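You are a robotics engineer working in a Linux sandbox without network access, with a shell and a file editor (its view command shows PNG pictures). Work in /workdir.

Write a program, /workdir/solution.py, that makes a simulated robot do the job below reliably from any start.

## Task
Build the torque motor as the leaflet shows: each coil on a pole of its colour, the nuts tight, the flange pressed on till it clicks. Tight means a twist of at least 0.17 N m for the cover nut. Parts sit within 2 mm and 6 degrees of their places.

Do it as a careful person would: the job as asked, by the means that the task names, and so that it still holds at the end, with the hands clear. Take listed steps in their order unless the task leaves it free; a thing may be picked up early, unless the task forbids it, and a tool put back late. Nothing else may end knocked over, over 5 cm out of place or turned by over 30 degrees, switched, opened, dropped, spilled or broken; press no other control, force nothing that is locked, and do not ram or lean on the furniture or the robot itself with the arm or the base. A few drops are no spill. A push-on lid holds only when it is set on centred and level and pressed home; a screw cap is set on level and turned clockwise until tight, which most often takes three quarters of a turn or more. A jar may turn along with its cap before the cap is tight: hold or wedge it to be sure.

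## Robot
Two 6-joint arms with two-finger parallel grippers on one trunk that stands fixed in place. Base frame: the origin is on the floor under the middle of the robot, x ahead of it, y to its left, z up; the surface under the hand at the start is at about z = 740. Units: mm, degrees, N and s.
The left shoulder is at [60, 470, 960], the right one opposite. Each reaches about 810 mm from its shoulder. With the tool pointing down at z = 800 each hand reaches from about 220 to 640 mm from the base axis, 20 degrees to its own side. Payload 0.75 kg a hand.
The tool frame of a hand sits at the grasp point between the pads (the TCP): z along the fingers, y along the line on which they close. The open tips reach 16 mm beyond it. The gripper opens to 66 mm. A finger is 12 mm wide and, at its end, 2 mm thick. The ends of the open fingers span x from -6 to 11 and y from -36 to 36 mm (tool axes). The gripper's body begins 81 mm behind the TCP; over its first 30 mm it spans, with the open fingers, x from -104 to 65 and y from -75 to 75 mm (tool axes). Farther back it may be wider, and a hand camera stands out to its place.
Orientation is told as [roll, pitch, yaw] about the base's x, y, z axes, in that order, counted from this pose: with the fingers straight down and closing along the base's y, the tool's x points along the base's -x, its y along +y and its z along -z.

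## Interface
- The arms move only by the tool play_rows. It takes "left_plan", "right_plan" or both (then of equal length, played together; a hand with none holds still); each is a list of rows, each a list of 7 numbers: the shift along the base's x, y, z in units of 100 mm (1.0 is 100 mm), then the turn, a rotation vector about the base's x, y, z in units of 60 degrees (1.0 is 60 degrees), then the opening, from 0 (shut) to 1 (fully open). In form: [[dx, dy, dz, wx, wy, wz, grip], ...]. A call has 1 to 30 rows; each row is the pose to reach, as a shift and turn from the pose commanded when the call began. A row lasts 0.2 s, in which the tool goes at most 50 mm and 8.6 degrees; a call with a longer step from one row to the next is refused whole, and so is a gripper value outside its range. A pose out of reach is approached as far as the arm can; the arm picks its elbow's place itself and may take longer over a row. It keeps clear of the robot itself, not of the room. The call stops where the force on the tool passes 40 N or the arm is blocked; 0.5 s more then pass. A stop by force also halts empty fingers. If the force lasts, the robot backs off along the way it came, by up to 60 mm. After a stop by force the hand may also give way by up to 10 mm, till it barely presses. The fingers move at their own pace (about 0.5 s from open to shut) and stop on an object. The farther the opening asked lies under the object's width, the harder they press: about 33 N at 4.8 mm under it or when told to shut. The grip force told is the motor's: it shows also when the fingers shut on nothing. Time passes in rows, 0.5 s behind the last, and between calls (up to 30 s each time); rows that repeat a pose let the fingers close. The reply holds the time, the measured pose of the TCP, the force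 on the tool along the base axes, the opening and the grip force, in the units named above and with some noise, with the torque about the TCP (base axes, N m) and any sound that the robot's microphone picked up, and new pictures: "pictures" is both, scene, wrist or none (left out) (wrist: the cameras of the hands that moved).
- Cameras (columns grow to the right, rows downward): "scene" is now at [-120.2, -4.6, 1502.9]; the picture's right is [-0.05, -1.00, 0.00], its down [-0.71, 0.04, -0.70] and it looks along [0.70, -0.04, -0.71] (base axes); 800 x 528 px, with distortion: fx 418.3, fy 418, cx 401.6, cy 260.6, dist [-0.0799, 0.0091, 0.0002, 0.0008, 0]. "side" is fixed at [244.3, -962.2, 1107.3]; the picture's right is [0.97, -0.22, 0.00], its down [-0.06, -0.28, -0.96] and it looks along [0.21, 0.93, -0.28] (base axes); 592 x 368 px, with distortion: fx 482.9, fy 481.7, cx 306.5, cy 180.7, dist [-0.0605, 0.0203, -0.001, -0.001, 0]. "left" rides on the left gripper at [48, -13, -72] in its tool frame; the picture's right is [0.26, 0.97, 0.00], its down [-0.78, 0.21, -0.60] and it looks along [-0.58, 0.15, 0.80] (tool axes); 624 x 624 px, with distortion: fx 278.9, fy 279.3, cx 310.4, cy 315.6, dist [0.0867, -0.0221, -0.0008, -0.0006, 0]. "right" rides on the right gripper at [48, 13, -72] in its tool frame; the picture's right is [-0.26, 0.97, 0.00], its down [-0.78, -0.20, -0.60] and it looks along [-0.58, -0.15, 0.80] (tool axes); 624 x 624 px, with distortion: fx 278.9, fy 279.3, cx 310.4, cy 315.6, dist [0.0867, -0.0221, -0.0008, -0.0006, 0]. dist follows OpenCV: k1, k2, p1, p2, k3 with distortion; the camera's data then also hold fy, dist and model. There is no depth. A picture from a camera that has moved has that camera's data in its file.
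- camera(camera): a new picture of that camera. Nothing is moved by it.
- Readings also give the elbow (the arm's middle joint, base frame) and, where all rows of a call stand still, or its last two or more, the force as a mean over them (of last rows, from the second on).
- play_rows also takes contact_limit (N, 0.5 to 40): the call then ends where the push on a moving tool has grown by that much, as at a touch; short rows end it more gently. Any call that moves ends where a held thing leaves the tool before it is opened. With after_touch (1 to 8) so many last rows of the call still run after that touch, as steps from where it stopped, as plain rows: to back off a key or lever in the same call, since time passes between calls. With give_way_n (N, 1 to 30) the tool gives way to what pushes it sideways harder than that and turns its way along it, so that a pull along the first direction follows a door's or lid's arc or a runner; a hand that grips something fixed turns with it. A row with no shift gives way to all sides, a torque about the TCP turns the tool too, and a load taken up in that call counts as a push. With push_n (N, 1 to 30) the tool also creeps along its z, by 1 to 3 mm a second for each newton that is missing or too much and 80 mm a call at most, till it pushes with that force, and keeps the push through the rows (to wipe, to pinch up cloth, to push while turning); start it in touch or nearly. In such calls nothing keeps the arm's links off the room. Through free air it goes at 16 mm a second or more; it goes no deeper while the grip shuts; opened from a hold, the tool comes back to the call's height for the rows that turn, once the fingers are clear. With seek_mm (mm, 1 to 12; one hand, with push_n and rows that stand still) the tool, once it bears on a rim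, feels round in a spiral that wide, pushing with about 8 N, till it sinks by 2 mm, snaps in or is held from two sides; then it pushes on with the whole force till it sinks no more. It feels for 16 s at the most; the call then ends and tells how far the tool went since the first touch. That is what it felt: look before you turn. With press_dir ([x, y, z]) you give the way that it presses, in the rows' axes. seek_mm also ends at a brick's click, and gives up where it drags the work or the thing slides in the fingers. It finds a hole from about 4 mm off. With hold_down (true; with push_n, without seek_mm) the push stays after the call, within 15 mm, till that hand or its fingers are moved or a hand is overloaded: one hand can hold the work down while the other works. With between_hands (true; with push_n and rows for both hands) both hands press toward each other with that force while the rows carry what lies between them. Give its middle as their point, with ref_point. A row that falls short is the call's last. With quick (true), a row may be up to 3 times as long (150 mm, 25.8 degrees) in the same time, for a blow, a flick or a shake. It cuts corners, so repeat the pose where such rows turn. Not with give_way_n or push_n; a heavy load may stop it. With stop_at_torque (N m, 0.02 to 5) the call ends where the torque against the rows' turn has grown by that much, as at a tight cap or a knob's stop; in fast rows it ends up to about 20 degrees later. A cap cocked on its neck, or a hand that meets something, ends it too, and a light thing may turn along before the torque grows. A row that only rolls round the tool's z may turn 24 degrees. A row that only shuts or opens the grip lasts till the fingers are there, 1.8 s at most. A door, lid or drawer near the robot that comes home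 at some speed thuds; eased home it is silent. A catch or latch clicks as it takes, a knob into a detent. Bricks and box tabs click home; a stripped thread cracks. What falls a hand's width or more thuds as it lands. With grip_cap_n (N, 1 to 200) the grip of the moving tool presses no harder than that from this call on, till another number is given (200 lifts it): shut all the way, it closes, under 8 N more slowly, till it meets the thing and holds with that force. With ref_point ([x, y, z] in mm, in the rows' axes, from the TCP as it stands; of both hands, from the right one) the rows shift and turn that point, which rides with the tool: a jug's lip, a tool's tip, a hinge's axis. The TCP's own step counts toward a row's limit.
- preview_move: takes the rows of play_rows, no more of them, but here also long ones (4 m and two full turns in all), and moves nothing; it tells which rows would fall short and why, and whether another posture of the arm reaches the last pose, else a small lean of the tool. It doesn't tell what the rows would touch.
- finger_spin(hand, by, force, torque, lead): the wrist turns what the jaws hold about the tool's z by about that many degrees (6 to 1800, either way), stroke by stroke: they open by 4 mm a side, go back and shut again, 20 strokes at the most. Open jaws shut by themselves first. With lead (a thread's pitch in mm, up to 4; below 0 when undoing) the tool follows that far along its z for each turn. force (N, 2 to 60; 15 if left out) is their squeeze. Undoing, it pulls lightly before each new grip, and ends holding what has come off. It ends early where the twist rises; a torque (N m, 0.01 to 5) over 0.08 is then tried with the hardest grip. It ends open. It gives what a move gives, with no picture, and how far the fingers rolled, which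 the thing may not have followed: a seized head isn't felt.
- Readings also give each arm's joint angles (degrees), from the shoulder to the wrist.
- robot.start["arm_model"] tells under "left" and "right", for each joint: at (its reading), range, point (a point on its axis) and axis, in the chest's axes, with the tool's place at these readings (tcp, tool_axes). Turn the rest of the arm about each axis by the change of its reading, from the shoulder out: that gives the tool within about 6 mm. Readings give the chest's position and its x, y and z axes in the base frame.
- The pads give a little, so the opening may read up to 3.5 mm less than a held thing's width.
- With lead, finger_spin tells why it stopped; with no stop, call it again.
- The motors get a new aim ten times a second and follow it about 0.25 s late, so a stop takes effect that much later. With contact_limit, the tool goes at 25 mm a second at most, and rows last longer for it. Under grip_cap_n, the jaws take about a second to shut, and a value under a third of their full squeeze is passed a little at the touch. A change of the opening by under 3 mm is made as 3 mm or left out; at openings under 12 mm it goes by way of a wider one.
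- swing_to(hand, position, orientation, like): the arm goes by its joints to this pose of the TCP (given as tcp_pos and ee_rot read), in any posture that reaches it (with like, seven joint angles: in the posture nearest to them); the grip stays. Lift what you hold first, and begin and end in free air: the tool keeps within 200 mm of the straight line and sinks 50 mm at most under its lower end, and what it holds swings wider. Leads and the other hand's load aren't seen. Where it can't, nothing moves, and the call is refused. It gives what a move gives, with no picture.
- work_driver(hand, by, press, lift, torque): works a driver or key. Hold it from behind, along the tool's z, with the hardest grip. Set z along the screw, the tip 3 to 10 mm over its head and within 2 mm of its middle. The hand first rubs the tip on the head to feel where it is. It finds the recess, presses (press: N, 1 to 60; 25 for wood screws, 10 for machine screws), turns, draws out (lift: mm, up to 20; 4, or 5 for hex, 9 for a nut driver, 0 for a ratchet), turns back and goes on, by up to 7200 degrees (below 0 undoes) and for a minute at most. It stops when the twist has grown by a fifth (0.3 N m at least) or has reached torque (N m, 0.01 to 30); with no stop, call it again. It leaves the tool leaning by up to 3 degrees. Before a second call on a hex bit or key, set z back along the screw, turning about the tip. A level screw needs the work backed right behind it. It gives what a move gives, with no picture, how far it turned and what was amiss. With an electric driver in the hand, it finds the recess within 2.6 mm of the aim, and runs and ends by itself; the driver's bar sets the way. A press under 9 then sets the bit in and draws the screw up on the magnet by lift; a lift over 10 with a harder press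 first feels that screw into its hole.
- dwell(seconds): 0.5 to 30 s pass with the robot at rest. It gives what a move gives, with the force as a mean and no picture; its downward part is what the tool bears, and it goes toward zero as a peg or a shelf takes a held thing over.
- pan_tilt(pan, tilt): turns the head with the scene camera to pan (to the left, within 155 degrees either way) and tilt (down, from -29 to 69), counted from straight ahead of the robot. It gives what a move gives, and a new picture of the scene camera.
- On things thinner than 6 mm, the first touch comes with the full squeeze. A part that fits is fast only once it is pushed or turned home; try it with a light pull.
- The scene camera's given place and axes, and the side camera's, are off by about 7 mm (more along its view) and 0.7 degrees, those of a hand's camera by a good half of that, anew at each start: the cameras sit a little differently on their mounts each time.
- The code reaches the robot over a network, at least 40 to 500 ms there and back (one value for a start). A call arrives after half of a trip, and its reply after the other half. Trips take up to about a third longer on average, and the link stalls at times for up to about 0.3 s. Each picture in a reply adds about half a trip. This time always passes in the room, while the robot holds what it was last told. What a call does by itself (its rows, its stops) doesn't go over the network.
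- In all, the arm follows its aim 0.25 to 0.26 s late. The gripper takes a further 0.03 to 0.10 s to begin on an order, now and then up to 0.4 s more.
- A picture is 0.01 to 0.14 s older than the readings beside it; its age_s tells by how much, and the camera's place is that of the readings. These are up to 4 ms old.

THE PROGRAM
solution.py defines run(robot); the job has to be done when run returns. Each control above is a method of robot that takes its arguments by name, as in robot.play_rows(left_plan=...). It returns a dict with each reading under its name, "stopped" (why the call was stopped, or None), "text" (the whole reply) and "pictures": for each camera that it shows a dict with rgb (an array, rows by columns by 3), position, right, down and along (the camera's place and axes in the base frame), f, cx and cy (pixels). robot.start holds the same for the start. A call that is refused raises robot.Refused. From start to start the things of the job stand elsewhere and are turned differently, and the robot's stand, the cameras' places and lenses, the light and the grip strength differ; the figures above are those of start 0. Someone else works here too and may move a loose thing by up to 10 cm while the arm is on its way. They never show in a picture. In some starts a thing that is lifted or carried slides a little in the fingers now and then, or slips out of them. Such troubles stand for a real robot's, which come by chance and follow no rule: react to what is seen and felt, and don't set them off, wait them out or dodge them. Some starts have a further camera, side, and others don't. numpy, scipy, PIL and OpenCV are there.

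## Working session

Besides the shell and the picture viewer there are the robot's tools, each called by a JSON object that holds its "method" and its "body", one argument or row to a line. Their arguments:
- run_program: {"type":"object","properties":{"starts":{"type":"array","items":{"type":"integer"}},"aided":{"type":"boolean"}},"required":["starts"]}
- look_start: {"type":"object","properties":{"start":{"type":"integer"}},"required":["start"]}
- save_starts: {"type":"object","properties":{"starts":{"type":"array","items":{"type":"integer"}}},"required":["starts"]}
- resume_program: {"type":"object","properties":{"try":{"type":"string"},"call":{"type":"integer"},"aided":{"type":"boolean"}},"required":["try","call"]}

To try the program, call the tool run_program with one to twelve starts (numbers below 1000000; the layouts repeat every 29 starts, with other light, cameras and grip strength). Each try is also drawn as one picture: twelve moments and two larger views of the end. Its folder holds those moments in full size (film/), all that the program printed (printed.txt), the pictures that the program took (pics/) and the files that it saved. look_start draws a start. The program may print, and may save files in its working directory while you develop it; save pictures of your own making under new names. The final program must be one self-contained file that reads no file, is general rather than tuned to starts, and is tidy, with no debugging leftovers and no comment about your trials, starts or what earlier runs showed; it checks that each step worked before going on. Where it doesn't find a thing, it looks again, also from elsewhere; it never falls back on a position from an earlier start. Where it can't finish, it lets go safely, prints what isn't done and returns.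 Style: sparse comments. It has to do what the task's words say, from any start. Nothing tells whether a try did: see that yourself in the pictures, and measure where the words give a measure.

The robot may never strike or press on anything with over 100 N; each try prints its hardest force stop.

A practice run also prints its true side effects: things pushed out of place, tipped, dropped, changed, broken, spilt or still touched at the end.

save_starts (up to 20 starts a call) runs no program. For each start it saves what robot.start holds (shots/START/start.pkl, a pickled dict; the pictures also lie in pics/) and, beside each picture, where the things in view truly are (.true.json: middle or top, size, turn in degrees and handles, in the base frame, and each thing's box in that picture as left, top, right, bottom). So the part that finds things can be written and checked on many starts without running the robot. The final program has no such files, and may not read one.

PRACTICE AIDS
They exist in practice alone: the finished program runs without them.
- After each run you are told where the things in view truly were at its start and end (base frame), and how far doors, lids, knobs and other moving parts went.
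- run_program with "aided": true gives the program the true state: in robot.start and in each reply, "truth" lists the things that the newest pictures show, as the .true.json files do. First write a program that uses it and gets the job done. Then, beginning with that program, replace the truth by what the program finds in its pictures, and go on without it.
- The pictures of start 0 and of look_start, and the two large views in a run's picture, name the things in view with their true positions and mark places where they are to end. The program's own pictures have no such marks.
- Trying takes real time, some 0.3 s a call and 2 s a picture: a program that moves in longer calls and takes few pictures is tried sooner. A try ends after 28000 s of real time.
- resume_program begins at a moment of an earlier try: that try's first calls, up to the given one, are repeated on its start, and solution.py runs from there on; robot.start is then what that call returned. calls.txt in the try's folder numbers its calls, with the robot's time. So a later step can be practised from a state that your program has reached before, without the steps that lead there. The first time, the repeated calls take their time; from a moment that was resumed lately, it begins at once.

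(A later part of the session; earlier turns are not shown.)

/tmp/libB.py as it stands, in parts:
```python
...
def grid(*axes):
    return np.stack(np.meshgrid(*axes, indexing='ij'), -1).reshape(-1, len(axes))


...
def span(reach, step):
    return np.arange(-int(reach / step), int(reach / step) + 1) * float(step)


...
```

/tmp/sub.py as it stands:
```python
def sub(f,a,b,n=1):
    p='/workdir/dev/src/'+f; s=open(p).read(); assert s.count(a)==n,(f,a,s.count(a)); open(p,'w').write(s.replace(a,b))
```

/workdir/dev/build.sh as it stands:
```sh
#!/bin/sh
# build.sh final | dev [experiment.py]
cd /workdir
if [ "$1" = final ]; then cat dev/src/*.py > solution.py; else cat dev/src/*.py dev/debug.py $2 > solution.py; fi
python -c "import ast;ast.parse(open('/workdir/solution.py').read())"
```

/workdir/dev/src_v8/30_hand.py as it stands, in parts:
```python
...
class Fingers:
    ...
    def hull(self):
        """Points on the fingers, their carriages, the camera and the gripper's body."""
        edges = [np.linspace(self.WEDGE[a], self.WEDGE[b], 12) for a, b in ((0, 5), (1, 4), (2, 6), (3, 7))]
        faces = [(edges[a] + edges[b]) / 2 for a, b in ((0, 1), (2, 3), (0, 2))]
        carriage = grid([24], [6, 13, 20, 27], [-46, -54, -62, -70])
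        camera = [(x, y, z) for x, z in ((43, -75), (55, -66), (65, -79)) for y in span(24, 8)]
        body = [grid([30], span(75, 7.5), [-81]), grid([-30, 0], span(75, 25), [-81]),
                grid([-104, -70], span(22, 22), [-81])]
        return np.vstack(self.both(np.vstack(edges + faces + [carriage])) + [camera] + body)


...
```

View /tmp/m.png

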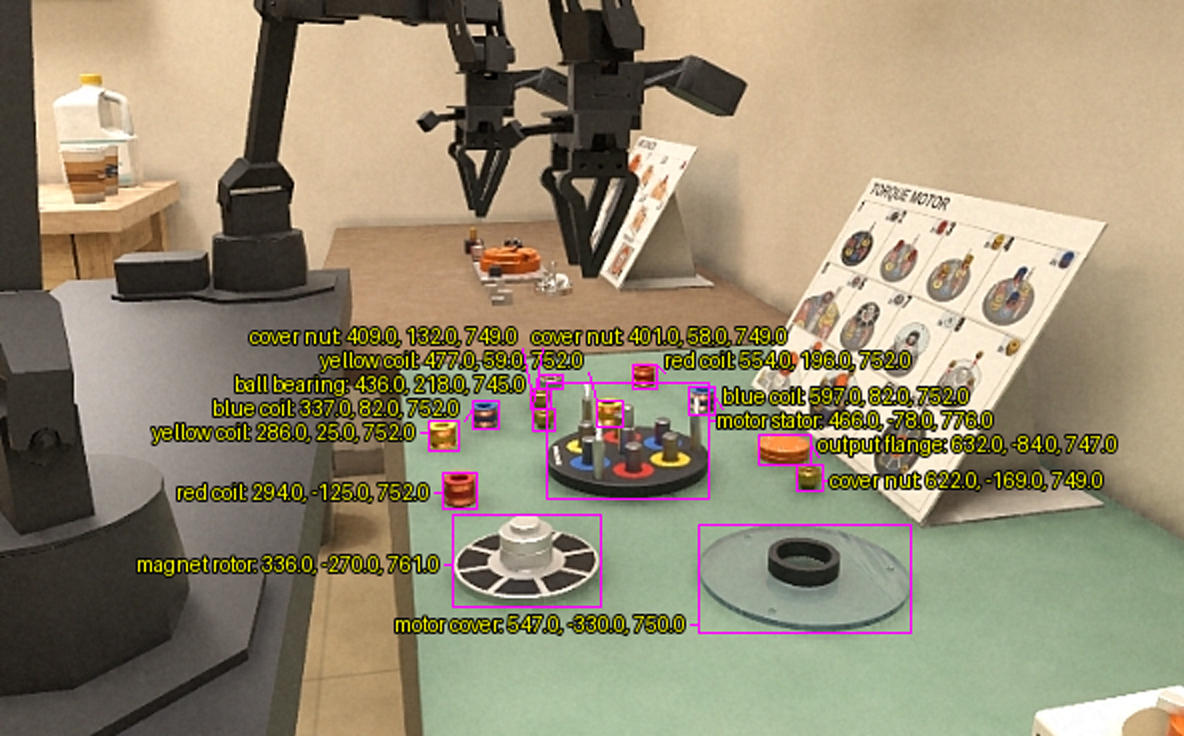

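```bash
cd /workdir; cat dev/calls.py; python dev/calls.py 035_start127/ right 724 732 2>&1 | cut -c1-250
```

```text
exec(open('/workdir/dev/lib.py').read())
st,log,notes=load(sys.argv[1]); side=sys.argv[2]; base=int(sys.argv[5]) if len(sys.argv)>5 else 0
np.set_printoptions(precision=1)
for i in range(int(sys.argv[3])-1-base,int(sys.argv[4])-base):
    name,kw,r,arms=log[i]; rows=kw.get(side+'_plan'); q=deg(arms[side=='right'][0])
    print(i+1+base,name[:5],(len(rows),np.array(rows[-1][:3])*100,round(rows[-1][6],2)) if rows else '','P',np.array(r[side+'_tcp_pos']),'F',np.array(r[side+'_force']).round().astype(int),'q',q,r[side+'_opening'],'STOP' if r.get('stopped') else '',r.get('heard',''))
724 play_ (1, array([0., 0., 0.]), 0.0) P [431.9 -77.7 758.8] F [ -6 -10   6] q [ 61.1  47.5  93.1 -79.2  43.7 125.9] 23.4  
725 play_ (3, array([ 1.6,  0.8, 43.6]), 0.0) P [432.  -77.  781.6] F [  7  12 -12] q [ 61.1  44.3  93.9 -76.9  44.2 122.6] 23.4  
726 play_ (30, array([ -50.4, -142.3,  -11.2]), 0.0) P [ 383.3 -215.7  794. ] F [1 1 3] q [ 38.4  54.7  63.5  -0.6 103.4  -0.8] 23.4  
727 play_ (2, array([ -1. ,  -0.8, -16.2]), 0.0) P [ 384.5 -216.3  787.9] F [-12 -11  18] q [ 38.3  55.1  63.6  -0.5 102.4  -1.5] 23.4  
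728 play_ (1, array([0., 0., 0.]), 0.0) P [ 384.6 -216.3  787.8] F [-14 -14  20] q [ 38.3  55.2  63.6  -0.5 102.4  -1.5] 23.4  
729 play_ (3, array([  2.3,   3.2, -10.8]), 0.0) P [ 385.8 -217.3  788.7] F [-1 -2  5] q [ 38.1  55.3  63.2  -0.7 102.8  -2.5] 23.4 STOP 
730 swing  P [ 385.7 -217.4  789. ] F [-4 -5  2] q [ 38.1  55.3  63.2  -0.7 102.9  -2.5] 23.4  
731 play_ (9, array([ -2.5,   3.1, -28.3]), 0.0) P [ 386.3 -217.7  788.8] F [-1 -2  4] q [ 38.   55.3  63.1  -0.7 102.9  -2.9] 23.4 STOP 
732 swing  P [ 386.3 -217.8  789. ] F [-5 -4  2] q [ 38.   55.3  63.1  -0.7 103.   -3. ] 23.4  
```

```bash
cd /workdir; python - <<'E'
exec(open('/tmp/sub.py').read())
sub('30_hand.py',"grid([-104, -70], span(22, 22), [-81])]","grid([-104, -70], span(22, 22), [-81]), grid([-115], span(22, 22), [-120])]")
E
sed -n 650,690p runs/035_start127/out.txt | cut -c1-200; grep -H -B3 "does not sit well" runs/03[3-5]*/out.txt | cut -c1-200; cat /tmp/mont.py
```

```text
[951 1883s]   settle 0.6 0 [ 0.25 -0.8   0.68] [-0.28 -0.2  -0.36]
[954 1886s]   settle 0.4 2 [-0.07  0.42 -0.18] [ 0.19  0.34 -0.18]
[958 1894s]   held output flange t [543.83 -32.73 847.04] tilt [-0.7  -0.49] yaw 20.4 sup 0.83/114 
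[958 1894s]   sight motor stator t [543.17 -33.65 739.89] tilt [0.08 0.01] yaw 34.5 sup 0.68/294 
[960 1896s]   held output flange t [543.96 -34.77 838.36] tilt [-0.31 -0.87] yaw 20.5 sup 0.90/114 
[960 1896s]   sight motor stator t [543.1  -33.41 739.76] tilt [0.11 0.04] yaw 34.5 sup 0.67/290 
[962 1898s]   settle 0.7 1 [-0.24  0.03  0.73] [ 0.  -0.1  0. ]
[962 1898s]     hover 86.5 [-0.1  -0.28 89.73] 
[963 1899s]     press 7.2 [ 0.14 -0.64 87.14] 
[964 1900s]     press 7.6 [ 0.41 -1.29 86.66] 
[965 1901s]     press 10.2 [ 0.5  -1.81 86.65] 
[966 1902s]     press 13.2 [ 0.68 -2.3  86.31] 
[967 1902s]     press 15.8 [ 0.86 -2.84 85.45] 
[969 1904s]   settle 0.9 2 [-0.28 -0.35  0.07] [-0.26 -0.06 -0.04]
[969 1904s]     hover 86.5 [-0.7   1.57 89.07] 
[970 1905s]     press 8.1 [-0.46  1.55 89.17] 
[971 1906s]     press 7.3 [ 2.1   0.97 88.94] 
[972 1907s]     press 7.3 [-0.83  0.09 88.06] 
[973 1908s]     press 7.3 [ 2.2  -0.54 87.82] 
[974 1909s]     press 7.3 [-0.48 -1.71 86.63] 
[975 1910s]     press 7.3 [ 1.8  -2.55 86.51] 
[976 1911s]     press 7.3 [ 1.14 -3.89 86.99] 
[977 1912s]     press 7.3 [ 1.21 -4.14 86.99] 
[978 1913s]     press 7.3 [ 1.02 -5.49 87.18] 
[979 1914s]     press 7.3 [ 3.8  -6.52 87.6 ] 
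[980 1915s]     press 7.3 [ 1.78 -7.86 87.55] 
[980 1915s]     feel 86.5 [ 1.78 -7.86 87.55] 
[981 1916s]   settle 0.7 1 [ 0.07 -0.28 -0.3 ] [-0.43 -0.4   0.88]
[981 1916s]     hover 86.5 [-0.37  1.44 88.69] 
[982 1917s]     press 7.7 [ 0.28  0.46 88.33] 
[983 1918s]     press 12.8 [ 0.7  -0.72 86.57] 
[984 1919s]     press 12.8 [ 0.4  -1.56 83.42] 
[984 1919s]     feel 86.5 [ 0.4  -1.56 83.42] 
[984 1919s]     enter 86.5 [ 0.4  -1.56 83.42] True
[985 1920s]     press 7.3 [ 0.55 -1.84 83.35] 
[986 1920s]     press 11.0 [ 0.55 -2.3  83.08] 
[986 1920s]     sink [ 0.55 -2.3  83.08] 
[987 1921s] TROUBLE Trouble the output flange does not sit well in the fingers
[990 1929s]   held output flange t [479.55 220.93 760.88] tilt [1.34 0.77] yaw 0.2 sup 0.50/107 
[1002 1947s]   find motor stator t [543.11 -33.41 739.64] tilt [-0.03  0.12] yaw 34.3 sup 0.74/554 
[1004 1952s]   find motor stator t [543.24 -33.16 740.36] tilt [-0.16  0.04] yaw 34.3 sup 0.70/535 
runs/035_start127/out.txt-[410 608s]     press 15.2 [ 1.11  0.42 69.5 ] 
runs/035_start127/out.txt-[411 609s]     press 19.0 [ 1.96  0.43 69.21] 
runs/035_start127/out.txt-[411 609s]     sink [ 1.96  0.43 69.21] 
runs/035_start127/out.txt:[412 610s] TROUBLE Trouble the cover nut does not sit well in the fingers
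runs/035_start127/out.txt:[415 619s] TROUBLE Trouble the cover nut does not sit well in the fingers
--
runs/035_start127/out.txt-[985 1920s]     press 7.3 [ 0.55 -1.84 83.35] 
runs/035_start127/out.txt-[986 1920s]     press 11.0 [ 0.55 -2.3  83.08] 
runs/035_start127/out.txt-[986 1920s]     sink [ 0.55 -2.3  83.08] 
runs/035_start127/out.txt:[987 1921s] TROUBLE Trouble the output flange does not sit well in the fingers
import sys,cv2,glob,numpy as np
run=sys.argv[1]; tiles=[]
for n in sys.argv[2:]:
    f=glob.glob(f'/workdir/runs/{run}/pics/{int(n):03d}_*.png')[0]; t=cv2.resize(cv2.imread(f),(400,400),interpolation=cv2.INTER_AREA); cv2.putText(t,n,(4,22),0,.8,(255,0,255),2); tiles.append(t)
while len(tiles)%4: tiles.append(tiles[0]*0)
cv2.imwrite('/tmp/m.png',np.vstack([np.hstack(tiles[i:i+4]) for i in range(0,len(tiles),4)]))
```

```bash
cd /workdir; cat dev/test_plan.py; head -c 1500 dev/lib.py; dev/build.sh final; awk 'length>120' solution.py; wc -l solution.py; grep -n -E "open\(|pickle|truth|start [0-9]|trial" solution.py; grep -n "#" solution.py | grep -v "# -----"
```

```text
exec(open('/workdir/dev/lib.py').read())
import types,time
L=pickle.load(open('dev/layouts.pkl','rb'))
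def trace(*a): print(*a)
KINDS={k.name:k for k in COILS+[BEARING,ROTOR,COVER,NUT,FLANGE]}
for s in map(int,sys.argv[1:]):
    rng=np.random.default_rng(s)
    st=pickle.load(open(f'shots/{s%29}/start.pkl','rb')); w=Work(types.SimpleNamespace(start=st)); t0=time.time()
    if s>28:
        for h in w.hands: h.offsets=rad(rng.normal(0,1.5,6))
    m=[t for t in L[s%29] if t['name']=='motor stator'][0]; w.calibration.places.append(np.r_[m['centre'][:2],rad(m['yaw'])])
    for k in range(6): w.motor.votes[k,k%3]=1
    w.loose=[Part(KINDS[t['name']],on_table(t['centre']),rad(t['yaw'])) for t in L[s%29] if t['name'] in KINDS]
    things = [part.t + circle(part.kind.radius, 0) for part in w.loose] + [w.motor.t + circle(82, 0)]
    w.table_edge = cv2.convexHull(np.vstack(things)[:, :2].astype(np.float32))[:, 0]
    out=[f'{s}({s%29}):']
    def go(kind,parts,may):
        mv=Planner(w,kind).best(parts,may); w.busy=mv.hand; out.append(f"{kind.name.split()[-1][:2]}{mv.hand.side[0].upper()}{slant(-mv.take[:,2]):.0f}"+(f'[{mv.cost:.0f}]' if mv.cost>34 else '')+('>' if mv.spot is not None else ''))
        if mv.spot is not None: mv.part.t=mv.spot; mv.part.yaw+=heading_of(mv.give)-heading_of(mv.take)
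        return mv
    try:
      for kind,n in [(k,1) for k in ORDER]:
        if kind is COVER:
            to_come = COVER.solids(w.motor.at(COVER.seat * UP)) + [s for stud in STUDS for s in NUT.solids(w.motor.at(stud + NUT_TIGHT * UP))]
            for p in w.of_kind(NUT)+w.of_kind(FLANGE):
                if Planner(w,p.kind,to_come).ease(p)>Planner(w,p.kind).ease(p)+8: out.append('early'); go(p.kind,[p],'always')
        for _ in range(n):
            may='if easier'
            for _ in range(3):
                mv=go(kind,w.of_kind(kind),may); may='never'
                if mv.spot is None: break
            w.loose.remove(mv.part)
            if kind is NUT:
                h,l,hs=widest_stroke(w.hands,w.motor.at(mv.seat+UP*(NUT_TIGHT+NUT.grip)),w.motor.solids()); out.append(f'({h.side[0]}{deg(l):.0f}/{deg(np.ptp(hs)):.0f})')
            w.motor.fitted.append((kind,mv.seat+UP*(NUT_TIGHT if kind is NUT else kind.seat)))
    except Trouble as e: out.append(f'!!! {e}')
    print(*out,f'{time.time()-t0:.0f}s',flush=True)
import glob,pickle,sys
for _f in sorted(glob.glob('/workdir/dev/src/*.py')): exec(compile(open(_f).read(),_f,'exec'))
_pi=Picture.__init__
def _pinit(self,d): _pi(self,d); self.rgb=np.asarray(d['rgb'],np.float32)/255
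Picture.__init__=_pinit
np.set_printoptions(precision=2,suppress=True,linewidth=200)
def overlay(pic,items,sc=2,col=(255,0,255)):
    im=cv2.resize((pic.rgb[...,::-1]*255).astype(np.uint8),None,fx=sc,fy=sc,interpolation=cv2.INTER_CUBIC)
    for shape,R,t in items:
        u=pic.project(placed(pic,shape,R,t)[0]); u=u[sample(pic.free,u)>.99]
        for x in u: cv2.circle(im,tuple(np.round((x+.5)*sc-.5).astype(int).tolist()),1,col,-1)
    return im
def cut(pic,im,t,half,size=400):
    sc=im.shape[0]/pic.rgb.shape[0]; u=pic.project(np.array(t,float))*sc; h=half*pic.focal[0]/((t-pic.t)@pic.R[:,2])*sc
    M=np.array([[size/2/h,0,size/2-u[0]*size/2/h],[0,size/2/h,size/2-u[1]*size/2/h]])
    return cv2.warpAffine(im,M,(size,size),flags=cv2.INTER_CUBIC)
def montage(ims,n,f='/tmp/c.png'):
    ims=list(ims)+[ims[0]*0]*(-len(ims)%n); cv2.imwrite(f,np.vstack([np.hstack(ims[i:i+n]) for i in range(0,len(ims),n)]))
def load(run):
    st,log,notes=pickle.load(open(glob.glob(f"/workdir/runs/{run}log.pkl" if run.endswith("/") else f"/workdir/runs/{run}*/log.pkl")[0],'rb'))
    return st,log,notes
def pic_of(log,i,side):
    d=dict(log[i][2]['pictures'][side]); d['rgb']=cv2.imdecode(d['rgb'],1); return d
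def notes_montage(run,sel,n=4,size=380,half=None,f='/tmp/c.png'):
    st,log,n1831 solution.py
592:    face: tuple     # height and radii of the circles seen from above
593:    tints: list     # radius, height and possible colours of rings on it
594:    body: list      # radius, bottom and top of the cylinders that it fills
595:    width: float    # between the pads
596:    grip: float     # height at which it is gripped
597:    gates: tuple    # heights of its foot where it meets something that it slides onto
598:    seat: float     # height of its foot where the sliding ends
599:    top: tuple      # radius and height at which the fingertips can press it down
601:    slide: float = 0.0  # the last of the way, which it slides by itself
602:    falls: tuple = ()   # tilts at which it can lie after a fall
```

```bash
cd /workdir; cat dev/src/*.py > /tmp/libB.py; echo "import pickle" >> /tmp/libB.py; (python dev/test_standup.py /tmp/libA.py > /tmp/suA.txt &  python dev/test_standup.py /tmp/libB.py > /tmp/suB.txt; wait); cat /tmp/suA.txt /tmp/suB.txt
```

```text
('red coil', 90) 2 1 2 2 2 1 2 2 1 1 1 2 1 2 2 2 1 2 2 2 1 -1 1 2 2 1 2 1 -1
('cover nut', 58.6) 1 1 -1 1 1 1 1 1 2 1 -1 1 1 1 2 1 1 1 1 1 1 1 1 -1 1 1 1 1 1
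('cover nut', 90) -1 2 2 2 1 1 1 2 1 2 2 1 1 1 -1 1 1 -1 2 3 3 3 1 2 2 2 1 -1 2
('cover nut', 180) 3 3 3 3 2 4 3 4 4 4 3 3 4 2 4 3 2 2 2 4 3 3 2 4 3 3 2 3 4
('red coil', 90) 2 1 2 2 2 1 2 2 1 1 1 2 1 2 2 2 1 2 2 2 1 -1 1 2 2 1 2 1 -1
('cover nut', 58.6) 1 1 -1 1 1 1 1 1 2 1 -1 1 1 1 2 1 1 1 1 1 1 1 1 -1 1 1 1 1 1
('cover nut', 90) -1 2 2 2 1 1 1 2 1 2 2 1 1 1 -1 1 1 -1 2 3 3 3 1 3 2 2 1 -1 2
('cover nut', 180) 3 3 3 3 3 4 3 4 4 4 3 3 4 2 4 3 2 2 2 4 3 3 2 4 3 3 4 3 4
```

```bash
cd /workdir; (python dev/test_plan.py $(seq 0 2 28) > /tmp/pA.txt & python dev/test_plan.py $(seq 1 2 27) > /tmp/pB.txt; wait); cat /tmp/pA.txt /tmp/pB.txt | grep -c '!!!'; cat /tmp/pA.txt /tmp/pB.txt | wc -l; grep '!!!' /tmp/p[AB].txt; cp solution.py dev/final_036.py
```

```text
0
29
```

{"method": "run_program", "body": {
  "starts": [139,140,141,142,143,144,145,146,147,148,149,150],
  "aided": false
}}

```text
start 139: the program ran to its end; ended at 1270 s after 652 calls; force stops 0; side effects: none; picture: runs/036_start139/film.png
truly, at the start (base frame, mm): motor stator middle [462.0, -26.0, 776.0], turned -43.0 degrees; red coil middle [480.0, 345.0, 752.0], turned -140.0 degrees; yellow coil middle [557.0, 182.0, 752.0], turned 127.0 degrees; blue coil middle [621.0, 293.0, 752.0], turned -107.0 degrees; red coil middle [379.0, 133.0, 752.0], turned -84.0 degrees; yellow coil middle [655.0, 57.0, 752.0], turned 67.0 degrees; blue coil middle [313.0, 61.0, 752.0], turned -179.0 degrees; ball bearing middle [667.0, 237.0, 745.0], turned -99.0 degrees; magnet rotor middle [384.0, -308.0, 761.0], turned 8.0 degrees; motor cover middle [593.0, -333.0, 750.0], turned 62.0 degrees; output flange middle [387.0, 273.0, 747.0], turned 140.0 degrees; cover nut middle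 [648.0, -87.0, 749.0], turned -78.0 degrees; cover nut middle [352.0, -186.0, 749.0], turned 170.0 degrees; cover nut middle [476.0, 196.0, 749.0], turned 112.0 degrees
truly, at the end (base frame, mm): motor stator middle [463.0, -27.0, 776.0], turned -44.0 degrees; red coil middle [496.0, -58.0, 768.0], turned 139.0 degrees; yellow coil middle [419.0, -40.0, 768.0], turned 107.0 degrees; blue coil middle [473.0, 18.0, 768.0], turned -127.0 degrees; red coil middle [430.0, 5.0, 768.0], turned -44.0 degrees; yellow coil middle [507.0, -14.0, 768.0], turned 117.0 degrees; blue coil middle [452.0, -71.0, 768.0], turned -129.0 degrees; ball bearing middle [463.0, -27.0, 789.0], turned -129.0 degrees; magnet rotor middle [463.0, -27.0, 805.0], turned 78.0 degrees; motor cover middle [463.0, -27.0, 806.0], turned 76.0 degrees; output flange middle [463.0, -27.0, 828.0], turned 179.0 degrees; cover nut middle [482.0, -94.0, 810.0], turned -60.0 degrees; cover nut middle [395.0, -10.0, 810.0], turned 144.0 degrees; cover nut middle [511.0, 24.0, 810.0], turned 47.0 degrees; green plug middle [480.0, -568.0, 747.0], turned 1.0 degrees; yellow plug middle [380.0, -668.0, 747.0], turned 1.0 degrees

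start 140: the program ran to its end; ended at 1397 s after 659 calls; force stops 0; side effects: none; picture: runs/036_start140/film.png
truly, at the start (base frame, mm): motor stator middle [475.0, -201.0, 776.0], turned -89.0 degrees; red coil middle [578.0, -49.0, 752.0], turned 160.0 degrees; yellow coil middle [310.0, -56.0, 752.0], turned -42.0 degrees; blue coil middle [349.0, 47.0, 752.0], turned -9.0 degrees; red coil middle [594.0, 72.0, 752.0], turned 134.0 degrees; yellow coil middle [285.0, 7.0, 752.0], turned 89.0 degrees; blue coil middle [600.0, -151.0, 752.0], turned 39.0 degrees; ball bearing middle [611.0, 9.0, 745.0], turned -90.0 degrees; magnet rotor middle [366.0, -484.0, 761.0], turned 80.0 degrees; motor cover middle [539.0, -414.0, 750.0], turned -83.0 degrees; output flange middle [569.0, 160.0, 747.0], turned -57.0 degrees; cover nut middle [478.0, 44.0, 749.0], turned -94.0 degrees; cover nut middle [381.0, 145.0, 749.0], turned 19.0 degrees; cover nut middle [419.0, -49.0, 749.0], turned -62.0 degrees
truly, at the end (base frame, mm): motor stator middle [474.0, -202.0, 776.0], turned -89.0 degrees; red coil middle [473.0, -156.0, 768.0], turned 110.0 degrees; yellow coil middle [514.0, -224.0, 768.0], turned -82.0 degrees; blue coil middle [513.0, -178.0, 768.0], turned -69.0 degrees; red coil middle [475.0, -248.0, 768.0], turned 123.0 degrees; yellow coil middle [434.0, -180.0, 768.0], turned 70.0 degrees; blue coil middle [435.0, -225.0, 768.0], turned 130.0 degrees; ball bearing middle [474.0, -202.0, 789.0], turned -91.0 degrees; magnet rotor middle [474.0, -201.0, 805.0], turned 111.0 degrees; motor cover middle [473.0, -201.0, 806.0], turned -89.0 degrees; output flange middle [474.0, -201.0, 828.0], turned -107.0 degrees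; cover nut middle [440.0, -263.0, 810.0], turned 124.0 degrees; cover nut middle [544.0, -200.0, 810.0], turned -41.0 degrees; cover nut middle [438.0, -142.0, 810.0], turned -93.0 degrees; green plug middle [430.0, -718.0, 747.0], turned 1.0 degrees; small impeller middle [535.0, 690.0, 770.0], turned -90.0 degrees

start 141: the program ran to its end; ended at 1592 s after 762 calls; force stops 3, the hardest at 40 N; side effects: none; picture: runs/036_start141/film.png
truly, at the start (base frame, mm): motor stator middle [571.0, -4.0, 776.0], turned -11.0 degrees; red coil middle [530.0, 389.0, 752.0], turned -49.0 degrees; yellow coil middle [408.0, 26.0, 752.0], turned -32.0 degrees; blue coil middle [383.0, 93.0, 752.0], turned -7.0 degrees; red coil middle [605.0, 146.0, 752.0], turned 106.0 degrees; yellow coil middle [516.0, 192.0, 752.0], turned 169.0 degrees; blue coil middle [457.0, 168.0, 752.0], turned 130.0 degrees; ball bearing middle [403.0, 348.0, 745.0], turned 10.0 degrees; magnet rotor middle [436.0, -265.0, 761.0], turned 41.0 degrees; motor cover middle [664.0, -253.0, 750.0], turned -63.0 degrees; output flange middle [621.0, 314.0, 747.0], turned -63.0 degrees; cover nut middle [392.0, 268.0, 749.0], turned 84.0 degrees; cover nut middle [395.0, 172.0, 749.0], turned 4.0 degrees; cover nut middle [383.0, -33.0, 749.0], turned -158.0 degrees
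truly, at the end (base frame, mm): motor stator middle [571.0, -5.0, 776.0], turned -11.0 degrees; red coil middle [616.0, -14.0, 768.0], turned -109.0 degrees; yellow coil middle [541.0, -39.0, 768.0], turned -12.0 degrees; blue coil middle [586.0, -48.0, 768.0], turned -56.0 degrees; red coil middle [526.0, 4.0, 768.0], turned 77.0 degrees; yellow coil middle [601.0, 30.0, 768.0], turned -166.0 degrees; blue coil middle [556.0, 39.0, 768.0], turned -179.0 degrees; ball bearing middle [571.0, -5.0, 789.0], turned -61.0 degrees; magnet rotor middle [570.0, -5.0, 805.0], turned 92.0 degrees; motor cover middle [570.0, -5.0, 806.0], turned -11.0 degrees; output flange middle [570.0, -5.0, 828.0], turned -51.0 degrees; cover nut middle [504.0, -28.0, 810.0], turned -40.0 degrees; cover nut middle [584.0, 64.0, 810.0], turned -68.0 degrees; cover nut middle [624.0, -50.0, 810.0], turned 126.0 degrees; yellow plug middle [430.0, -618.0, 747.0], turned 1.0 degrees; green plug middle [530.0, -518.0, 747.0], turned 1.0 degrees

start 142: the program ran to its end; ended at 1302 s after 702 calls; force stops 0; side effects: none; picture: runs/036_start142/film.png
truly, at the start (base frame, mm): motor stator middle [518.0, -167.0, 776.0], turned -92.0 degrees; red coil middle [538.0, 31.0, 752.0], turned -37.0 degrees; yellow coil middle [397.0, 123.0, 752.0], turned -67.0 degrees; blue coil middle [387.0, -41.0, 752.0], turned 121.0 degrees; red coil middle [445.0, -18.0, 752.0], turned 44.0 degrees; yellow coil middle [618.0, -28.0, 752.0], turned -45.0 degrees; blue coil middle [401.0, 240.0, 752.0], turned 135.0 degrees; ball bearing middle [482.0, 184.0, 745.0], turned 108.0 degrees; magnet rotor middle [395.0, -382.0, 761.0], turned -75.0 degrees; motor cover middle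 [684.0, -483.0, 750.0], turned -175.0 degrees; output flange middle [658.0, 239.0, 747.0], turned 62.0 degrees; cover nut middle [563.0, -23.0, 749.0], turned 171.0 degrees; cover nut middle [446.0, 55.0, 749.0], turned -177.0 degrees; cover nut middle [348.0, -170.0, 749.0], turned -121.0 degrees
truly, at the end (base frame, mm): motor stator middle [518.0, -168.0, 776.0], turned -91.0 degrees; red coil middle [518.0, -122.0, 768.0], turned -96.0 degrees; yellow coil middle [557.0, -191.0, 768.0], turned -66.0 degrees; blue coil middle [477.0, -189.0, 768.0], turned 121.0 degrees; red coil middle [516.0, -213.0, 768.0], turned 25.0 degrees; yellow coil middle [478.0, -144.0, 768.0], turned -73.0 degrees; blue coil middle [558.0, -146.0, 768.0], turned 56.0 degrees; ball bearing middle [518.0, -167.0, 789.0], turned 58.0 degrees; magnet rotor middle [518.0, -167.0, 805.0], turned -41.0 degrees; motor cover middle [517.0, -168.0, 806.0], turned -91.0 degrees; output flange middle [518.0, -167.0, 828.0], turned 3.0 degrees; cover nut middle [481.0, -228.0, 810.0], turned 71.0 degrees; cover nut middle [484.0, -106.0, 810.0], turned 172.0 degrees; cover nut middle [588.0, -169.0, 810.0], turned -129.0 degrees; green plug middle [480.0, -668.0, 747.0], turned 1.0 degrees; orange plug middle [530.0, -698.0, 747.0], turned 1.0 degrees

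start 143: the program ran to its end; ended at 2044 s after 954 calls; force stops 1, the hardest at 40 N; side effects: none; picture: runs/036_start143/film.png
truly, at the start (base frame, mm): motor stator middle [501.0, 2.0, 776.0], turned -84.0 degrees; red coil middle [376.0, -52.0, 752.0], turned -166.0 degrees; yellow coil middle [379.0, 328.0, 752.0], turned 37.0 degrees; blue coil middle [624.0, 181.0, 752.0], turned 41.0 degrees; red coil middle [395.0, 209.0, 752.0], turned -6.0 degrees; yellow coil middle [483.0, 296.0, 752.0], turned 34.0 degrees; blue coil middle [374.0, 64.0, 752.0], turned -89.0 degrees; ball bearing middle [479.0, 163.0, 745.0], turned -102.0 degrees; magnet rotor middle [394.0, -223.0, 761.0], turned 164.0 degrees; motor cover middle [583.0, -230.0, 750.0], turned 175.0 degrees; output flange middle [583.0, 353.0, 747.0], turned -1.0 degrees; cover nut middle [656.0, -97.0, 749.0], turned 60.0 degrees; cover nut middle [449.0, 224.0, 749.0], turned -4.0 degrees; cover nut middle [555.0, 129.0, 749.0], turned -25.0 degrees
truly, at the end (base frame, mm): motor stator middle [501.0, 3.0, 776.0], turned -83.0 degrees; red coil middle [507.0, -43.0, 768.0], turned -175.0 degrees; yellow coil middle [543.0, -15.0, 768.0], turned 79.0 degrees; blue coil middle [538.0, 30.0, 768.0], turned 22.0 degrees; red coil middle [495.0, 48.0, 768.0], turned -5.0 degrees; yellow coil middle [458.0, 21.0, 768.0], turned 5.0 degrees; blue coil middle [464.0, -26.0, 768.0], turned -68.0 degrees; ball bearing middle [501.0, 3.0, 789.0], turned -82.0 degrees; magnet rotor middle [501.0, 3.0, 805.0], turned -134.0 degrees; motor cover middle [501.0, 2.0, 806.0], turned 157.0 degrees; output flange middle [583.0, 353.0, 747.0], turned -1.0 degrees; cover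 nut middle [574.0, -18.0, 810.0], turned 77.0 degrees; cover nut middle [474.0, -62.0, 810.0], turned -9.0 degrees; cover nut middle [570.0, 12.0, 810.0], turned -29.0 degrees; green plug middle [480.0, -518.0, 747.0], turned 1.0 degrees; yellow plug middle [380.0, -618.0, 747.0], turned 1.0 degrees
Starting the step again: stopped in row 12 (right hand): the held thing left the tool; the commanded pose is now the measured one
Starting the step again: the cover nut could not be taken
Starting the step again: no way was found to stand the cover nut up
Starting the step again: no way was found to stand the cover nut up
Starting the step again: no way was found to stand the cover nut up
Gave up because no way was found to stand the cover nut up. Not done: cover nut, output flange

start 144: the program ran to its end; ended at 1239 s after 650 calls; force stops 0; side effects: none; picture: runs/036_start144/film.png
truly, at the start (base frame, mm): motor stator middle [465.0, 22.0, 776.0], turned -90.0 degrees; red coil middle [649.0, 329.0, 752.0], turned 1.0 degrees; yellow coil middle [504.0, 215.0, 752.0], turned 52.0 degrees; blue coil middle [594.0, 144.0, 752.0], turned -87.0 degrees; red coil middle [425.0, -167.0, 752.0], turned 20.0 degrees; yellow coil middle [612.0, 247.0, 752.0], turned 103.0 degrees; blue coil middle [527.0, 300.0, 752.0], turned 154.0 degrees; ball bearing middle [307.0, 406.0, 745.0], turned -99.0 degrees; magnet rotor middle [329.0, -295.0, 761.0], turned -144.0 degrees; motor cover middle [557.0, -363.0, 750.0], turned 107.0 degrees; output flange middle [342.0, 186.0, 747.0], turned -67.0 degrees; cover nut middle [587.0, 4.0, 749.0], turned 101.0 degrees; cover nut middle [328.0, -121.0, 749.0], turned -30.0 degrees; cover nut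 middle [416.0, 327.0, 749.0], turned -126.0 degrees; leaflet middle [773.0, -10.0, 873.0], turned -90.0 degrees
truly, at the end (base frame, mm): motor stator middle [465.0, 22.0, 776.0], turned -91.0 degrees; red coil middle [465.0, 68.0, 768.0], turned -34.0 degrees; yellow coil middle [426.0, 45.0, 768.0], turned 41.0 degrees; blue coil middle [505.0, 45.0, 768.0], turned -118.0 degrees; red coil middle [465.0, -24.0, 768.0], turned 30.0 degrees; yellow coil middle [505.0, -1.0, 768.0], turned 82.0 degrees; blue coil middle [425.0, -1.0, 768.0], turned 153.0 degrees; ball bearing middle [465.0, 22.0, 789.0], turned 131.0 degrees; magnet rotor middle [465.0, 22.0, 805.0], turned -176.0 degrees; motor cover middle [465.0, 22.0, 806.0], turned 149.0 degrees; output flange middle [465.0, 22.0, 828.0], turned -128.0 degrees; cover nut middle [535.0, 21.0, 810.0], turned 103.0 degrees; cover nut middle [429.0, -38.0, 810.0], turned -130.0 degrees; cover nut middle [431.0, 83.0, 810.0], turned 131.0 degrees; green plug middle [430.0, -518.0, 747.0], turned 1.0 degrees; yellow plug middle [330.0, -618.0, 747.0], turned 1.0 degrees

start 145: the program ran to its end; ended at 1555 s after 638 calls; force stops 0; side effects: none; picture: runs/036_start145/film.png
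truly, at the start (base frame, mm): motor stator middle [465.0, -78.0, 776.0], turned -96.0 degrees; red coil middle [294.0, -125.0, 752.0], turned 9.0 degrees; yellow coil middle [286.0, 25.0, 752.0], turned 116.0 degrees; blue coil middle [597.0, 82.0, 752.0], turned -95.0 degrees; red coil middle [554.0, 195.0, 752.0], turned -66.0 degrees; yellow coil middle [477.0, 59.0, 752.0], turned 175.0 degrees; blue coil middle [337.0, 81.0, 752.0], turned -31.0 degrees; ball bearing middle [436.0, 218.0, 745.0], turned 1.0 degrees; magnet rotor middle [336.0, -271.0, 761.0], turned -173.0 degrees; motor cover middle [547.0, -330.0, 750.0], turned -102.0 degrees; output flange middle [632.0, -84.0, 747.0], turned -3.0 degrees; cover nut middle [402.0, 58.0, 749.0], turned -72.0 degrees; cover nut middle [622.0, -169.0, 749.0], turned -144.0 degrees; cover nut middle [409.0, 132.0, 749.0], turned 145.0 degrees; green plug middle [430.0, -618.0, 747.0], turned 1.0 degrees; orange plug middle [480.0, -648.0, 747.0], turned 1.0 degrees
truly, at the end (base frame, mm): motor stator middle [464.0, -79.0, 776.0], turned -97.0 degrees; red coil middle [459.0, -125.0, 768.0], turned -11.0 degrees; yellow coil middle [501.0, -107.0, 768.0], turned 56.0 degrees; blue coil middle [507.0, -61.0, 768.0], turned -105.0 degrees; red coil middle [470.0, -33.0, 768.0], turned -106.0 degrees; yellow coil middle [428.0, -51.0, 768.0], turned 135.0 degrees; blue coil middle [423.0, -97.0, 768.0], turned -1.0 degrees; ball bearing middle [465.0, -79.0, 789.0], turned -48.0 degrees; magnet rotor middle [464.0, -79.0, 805.0], turned -114.0 degrees; motor cover middle [464.0, -79.0, 806.0], turned -96.0 degrees; output flange middle [464.0, -79.0, 828.0], turned 57.0 degrees; cover nut middle [534.0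, -87.0, 810.0], turned -103.0 degrees; cover nut middle [423.0, -135.0, 810.0], turned 53.0 degrees; cover nut middle [437.0, -15.0, 810.0], turned 133.0 degrees; green plug middle [430.0, -618.0, 747.0], turned 1.0 degrees; orange plug middle [480.0, -648.0, 747.0], turned 1.0 degrees

start 146: the program ran to its end; ended at 1503 s after 768 calls; force stops 0; side effects: none; picture: runs/036_start146/film.png
truly, at the start (base frame, mm): motor stator middle [519.0, -97.0, 776.0], turned 3.0 degrees; red coil middle [543.0, 153.0, 752.0], turned 90.0 degrees; yellow coil middle [334.0, 0.0, 752.0], turned 42.0 degrees; blue coil middle [521.0, 39.0, 752.0], turned -158.0 degrees; red coil middle [361.0, 237.0, 752.0], turned -55.0 degrees; yellow coil middle [356.0, -65.0, 752.0], turned -119.0 degrees; blue coil middle [306.0, 172.0, 752.0], turned -124.0 degrees; ball bearing middle [606.0, 42.0, 745.0], turned -160.0 degrees; magnet rotor middle [316.0, -306.0, 761.0], turned 5.0 degrees; motor cover middle [508.0, -407.0, 750.0], turned 14.0 degrees; output flange middle [659.0, 228.0, 747.0], turned -78.0 degrees; cover nut middle [385.0, 169.0, 749.0], turned -22.0 degrees; cover nut middle [451.0, 96.0, 749.0], turned 9.0 degrees; cover nut middle [378.0, -209.0, 749.0], turned 159.0 degrees
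truly, at the end (base frame, mm): motor stator middle [519.0, -98.0, 776.0], turned 3.0 degrees; red coil middle [564.0, -96.0, 768.0], turned 30.0 degrees; yellow coil middle [498.0, -138.0, 768.0], turned 12.0 degrees; blue coil middle [494.0, -59.0, 768.0], turned -158.0 degrees; red coil middle [473.0, -100.0, 768.0], turned -70.0 degrees; yellow coil middle [539.0, -57.0, 768.0], turned -69.0 degrees; blue coil middle [544.0, -136.0, 768.0], turned -154.0 degrees; ball bearing middle [519.0, -98.0, 789.0], turned -161.0 degrees; magnet rotor middle [519.0, -98.0, 805.0], turned 85.0 degrees; motor cover middle [519.0, -97.0, 806.0], turned 3.0 degrees; output flange middle [519.0, -98.0, 828.0], turned -137.0 degrees; cover nut middle [460.0, -135.0, 810.0], turned 73.0 degrees; cover nut middle [581.0, -130.0, 810.0], turned -54.0 degrees; cover nut middle [515.0, -28.0, 810.0], turned 90.0 degrees; green plug middle [430.0, -618.0, 747.0], turned 1.0 degrees; orange plug middle [480.0, -648.0, 747.0], turned 1.0 degrees

start 147: the program ran to its end; ended at 1264 s after 590 calls; force stops 0; side effects: none; picture: runs/036_start147/film.png
truly, at the start (base frame, mm): motor stator middle [472.0, 111.0, 776.0], turned -83.0 degrees; red coil middle [457.0, 245.0, 752.0], turned -74.0 degrees; yellow coil middle [662.0, 383.0, 752.0], turned -85.0 degrees; blue coil middle [308.0, 144.0, 752.0], turned 157.0 degrees; red coil middle [616.0, 280.0, 752.0], turned -27.0 degrees; yellow coil middle [456.0, 388.0, 752.0], turned -133.0 degrees; blue coil middle [521.0, 306.0, 752.0], turned 143.0 degrees; ball bearing middle [609.0, 209.0, 745.0], turned 58.0 degrees; magnet rotor middle [328.0, -89.0, 761.0], turned -93.0 degrees; motor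 cover middle [532.0, -221.0, 750.0], turned 146.0 degrees; output flange middle [351.0, 426.0, 747.0], turned 109.0 degrees; cover nut middle [604.0, 122.0, 749.0], turned 61.0 degrees; cover nut middle [306.0, 37.0, 749.0], turned -23.0 degrees; cover nut middle [353.0, 325.0, 749.0], turned -109.0 degrees; green plug middle [430.0, -418.0, 747.0], turned 1.0 degrees
truly, at the end (base frame, mm): motor stator middle [472.0, 112.0, 776.0], turned -83.0 degrees; red coil middle [466.0, 158.0, 768.0], turned -83.0 degrees; yellow coil middle [514.0, 95.0, 768.0], turned -85.0 degrees; blue coil middle [435.0, 84.0, 768.0], turned 147.0 degrees; red coil middle [477.0, 67.0, 768.0], turned 4.0 degrees; yellow coil middle [429.0, 130.0, 768.0], turned -172.0 degrees; blue coil middle [508.0, 140.0, 768.0], turned 134.0 degrees; ball bearing middle [472.0, 112.0, 789.0], turned 48.0 degrees; magnet rotor middle [472.0, 112.0, 805.0], turned -53.0 degrees; motor cover middle [472.0, 112.0, 806.0], turned 157.0 degrees; output flange middle [472.0, 112.0, 828.0], turned 79.0 degrees; cover nut middle [445.0, 48.0, 810.0], turned -70.0 degrees; cover nut middle [541.0, 121.0, 810.0], turned -40.0 degrees; cover nut middle [429.0, 168.0, 810.0], turned -142.0 degrees; yellow plug middle [330.0, -518.0, 747.0], turned 1.0 degrees; blue plug middle [380.0, -548.0, 747.0], turned 1.0 degrees

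start 148: the program ran to its end; ended at 1541 s after 730 calls; force stops 0; side effects: none; picture: runs/036_start148/film.png
truly, at the start (base frame, mm): motor stator middle [491.0, 113.0, 776.0], turned -89.0 degrees; red coil middle [328.0, 326.0, 752.0], turned -132.0 degrees; yellow coil middle [343.0, 208.0, 752.0], turned 164.0 degrees; blue coil middle [542.0, 385.0, 752.0], turned 88.0 degrees; red coil middle [320.0, -102.0, 752.0], turned -13.0 degrees; yellow coil middle [398.0, -45.0, 752.0], turned 164.0 degrees; blue coil middle [617.0, 185.0, 752.0], turned 30.0 degrees; ball bearing middle [364.0, 135.0, 745.0], turned -8.0 degrees; magnet rotor middle [353.0, -267.0, 761.0], turned -148.0 degrees; motor cover middle [539.0, -218.0, 750.0], turned -87.0 degrees; output flange middle [613.0, 272.0, 747.0], turned -142.0 degrees; cover nut middle [366.0, 51.0, 749.0], turned 63.0 degrees; cover nut middle [315.0, -12.0, 749.0], turned -101.0 degrees; cover nut middle [268.0, -78.0, 749.0], turned 127.0 degrees
truly, at the end (base frame, mm): motor stator middle [489.0, 116.0, 776.0], turned -88.0 degrees; yellow coil middle [449.0, 138.0, 768.0], turned 155.0 degrees; blue coil middle [451.0, 92.0, 768.0], turned 89.0 degrees; red coil middle [491.0, 70.0, 768.0], turned 68.0 degrees; yellow coil middle [530.0, 94.0, 768.0], turned -155.0 degrees; blue coil middle [528.0, 140.0, 768.0], turned 1.0 degrees; ball bearing middle [489.0, 116.0, 789.0], turned 3.0 degrees; magnet rotor middle [489.0, 116.0, 805.0], turned -87.0 degrees; motor cover middle [489.0, 116.0, 806.0], turned 32.0 degrees; output flange middle [489.0, 116.0, 828.0], turned -135.0 degrees; cover nut middle [452.0, 175.0, 810.0], turned -105.0 degrees; cover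 nut middle [456.0, 54.0, 810.0], turned -126.0 degrees; cover nut middle [559.0, 119.0, 810.0], turned 145.0 degrees; green plug middle [430.0, -518.0, 747.0], turned 1.0 degrees; yellow plug middle [330.0, -618.0, 747.0], turned 1.0 degrees; orange plug middle [480.0, -548.0, 747.0], turned 1.0 degrees
Starting the step again: stopped in row 7 (left hand): the held thing left the tool; the commanded pose is now the measured one

start 149: the program ran to its end; ended at 1502 s after 726 calls; force stops 0; side effects: none; picture: runs/036_start149/film.png
truly, at the start (base frame, mm): motor stator middle [473.0, -68.0, 776.0], turned -89.0 degrees; red coil middle [612.0, 137.0, 752.0], turned 112.0 degrees; yellow coil middle [603.0, 207.0, 752.0], turned -74.0 degrees; blue coil middle [342.0, -112.0, 752.0], turned 105.0 degrees; red coil middle [365.0, 74.0, 752.0], turned -65.0 degrees; yellow coil middle [503.0, 182.0, 752.0], turned -83.0 degrees; blue coil middle [472.0, 298.0, 752.0], turned 75.0 degrees; ball bearing middle [383.0, 179.0, 745.0], turned 72.0 degrees; magnet rotor middle [326.0, -384.0, 761.0], turned -129.0 degrees; motor cover middle [531.0, -334.0, 750.0], turned -68.0 degrees; output flange middle [603.0, 43.0, 747.0], turned 94.0 degrees; cover nut middle [341.0, -7.0, 749.0], turned -69.0 degrees; cover nut middle [442.0, 178.0, 749.0], turned 143.0 degrees; cover nut middle [495.0, 128.0, 749.0], turned 71.0 degrees
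truly, at the end (base frame, mm): motor stator middle [473.0, -68.0, 776.0], turned -90.0 degrees; red coil middle [473.0, -22.0, 768.0], turned 137.0 degrees; yellow coil middle [433.0, -45.0, 768.0], turned -122.0 degrees; blue coil middle [434.0, -91.0, 768.0], turned 114.0 degrees; red coil middle [474.0, -114.0, 768.0], turned -85.0 degrees; yellow coil middle [513.0, -91.0, 768.0], turned -144.0 degrees; blue coil middle [513.0, -45.0, 768.0], turned 85.0 degrees; ball bearing middle [473.0, -68.0, 789.0], turned 95.0 degrees; magnet rotor middle [474.0, -68.0, 805.0], turned 161.0 degrees; motor cover middle [473.0, -68.0, 806.0], turned -89.0 degrees; output flange middle [474.0, -68.0, 828.0], turned 84.0 degrees; cover nut middle [543.0, -68.0, 810.0], turned -133.0 degrees; cover nut middle [439.0, -129.0, 810.0], turned -80.0 degrees; cover nut middle [438.0, -8.0, 810.0], turned -1.0 degrees; green plug middle [430.0, -618.0, 747.0], turned 1.0 degrees; orange plug middle [480.0, -648.0, 747.0], turned 1.0 degrees
Starting the step again: stopped in row 3 (left hand): the held thing left the tool; the commanded pose is now the measured one
Starting the step again: stopped in row 6 (left hand): the held thing left the tool; the commanded pose is now the measured one

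start 150: the program ran to its end; ended at 1350 s after 656 calls; force stops 0; side effects: none; picture: runs/036_start150/film.png
truly, at the start (base frame, mm): motor stator middle [488.0, -39.0, 776.0], turned -91.0 degrees; red coil middle [628.0, -121.0, 752.0], turned -179.0 degrees; yellow coil middle [307.0, 294.0, 752.0], turned -154.0 degrees; blue coil middle [648.0, 301.0, 752.0], turned 135.0 degrees; red coil middle [365.0, 218.0, 752.0], turned -163.0 degrees; yellow coil middle [299.0, -83.0, 752.0], turned -156.0 degrees; blue coil middle [384.0, 302.0, 752.0], turned -110.0 degrees; ball bearing middle [426.0, 167.0, 745.0], turned 179.0 degrees; magnet rotor middle [333.0, -306.0, 761.0], turned 56.0 degrees; motor cover middle [536.0, -286.0, 750.0], turned -80.0 degrees; output flange middle [508.0, 309.0, 747.0], turned 9.0 degrees; cover nut middle [593.0, 117.0, 749.0], turned 120.0 degrees; cover nut middle [361.0, -7.0, 749.0], turned 96.0 degrees; cover nut middle [539.0, 103.0, 749.0], turned -160.0 degrees
truly, at the end (base frame, mm): motor stator middle [488.0, -39.0, 776.0], turned -90.0 degrees; red coil middle [488.0, -85.0, 768.0], turned 171.0 degrees; yellow coil middle [528.0, -62.0, 768.0], turned 176.0 degrees; blue coil middle [448.0, -62.0, 768.0], turned 85.0 degrees; red coil middle [489.0, 7.0, 768.0], turned 137.0 degrees; yellow coil middle [449.0, -16.0, 768.0], turned -166.0 degrees; blue coil middle [528.0, -17.0, 768.0], turned 160.0 degrees; ball bearing middle [488.0, -39.0, 789.0], turned 119.0 degrees; magnet rotor middle [488.0, -39.0, 805.0], turned 6.0 degrees; motor cover middle [488.0, -39.0, 806.0], turned -90.0 degrees; output flange middle [488.0, -39.0, 828.0], turned -71.0 degrees; cover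 nut middle [453.0, -99.0, 810.0], turned 19.0 degrees; cover nut middle [558.0, -40.0, 810.0], turned 82.0 degrees; cover nut middle [454.0, 22.0, 810.0], turned 112.0 degrees; green plug middle [430.0, -568.0, 747.0], turned 1.0 degrees; orange plug middle [480.0, -598.0, 747.0], turned 1.0 degrees
```

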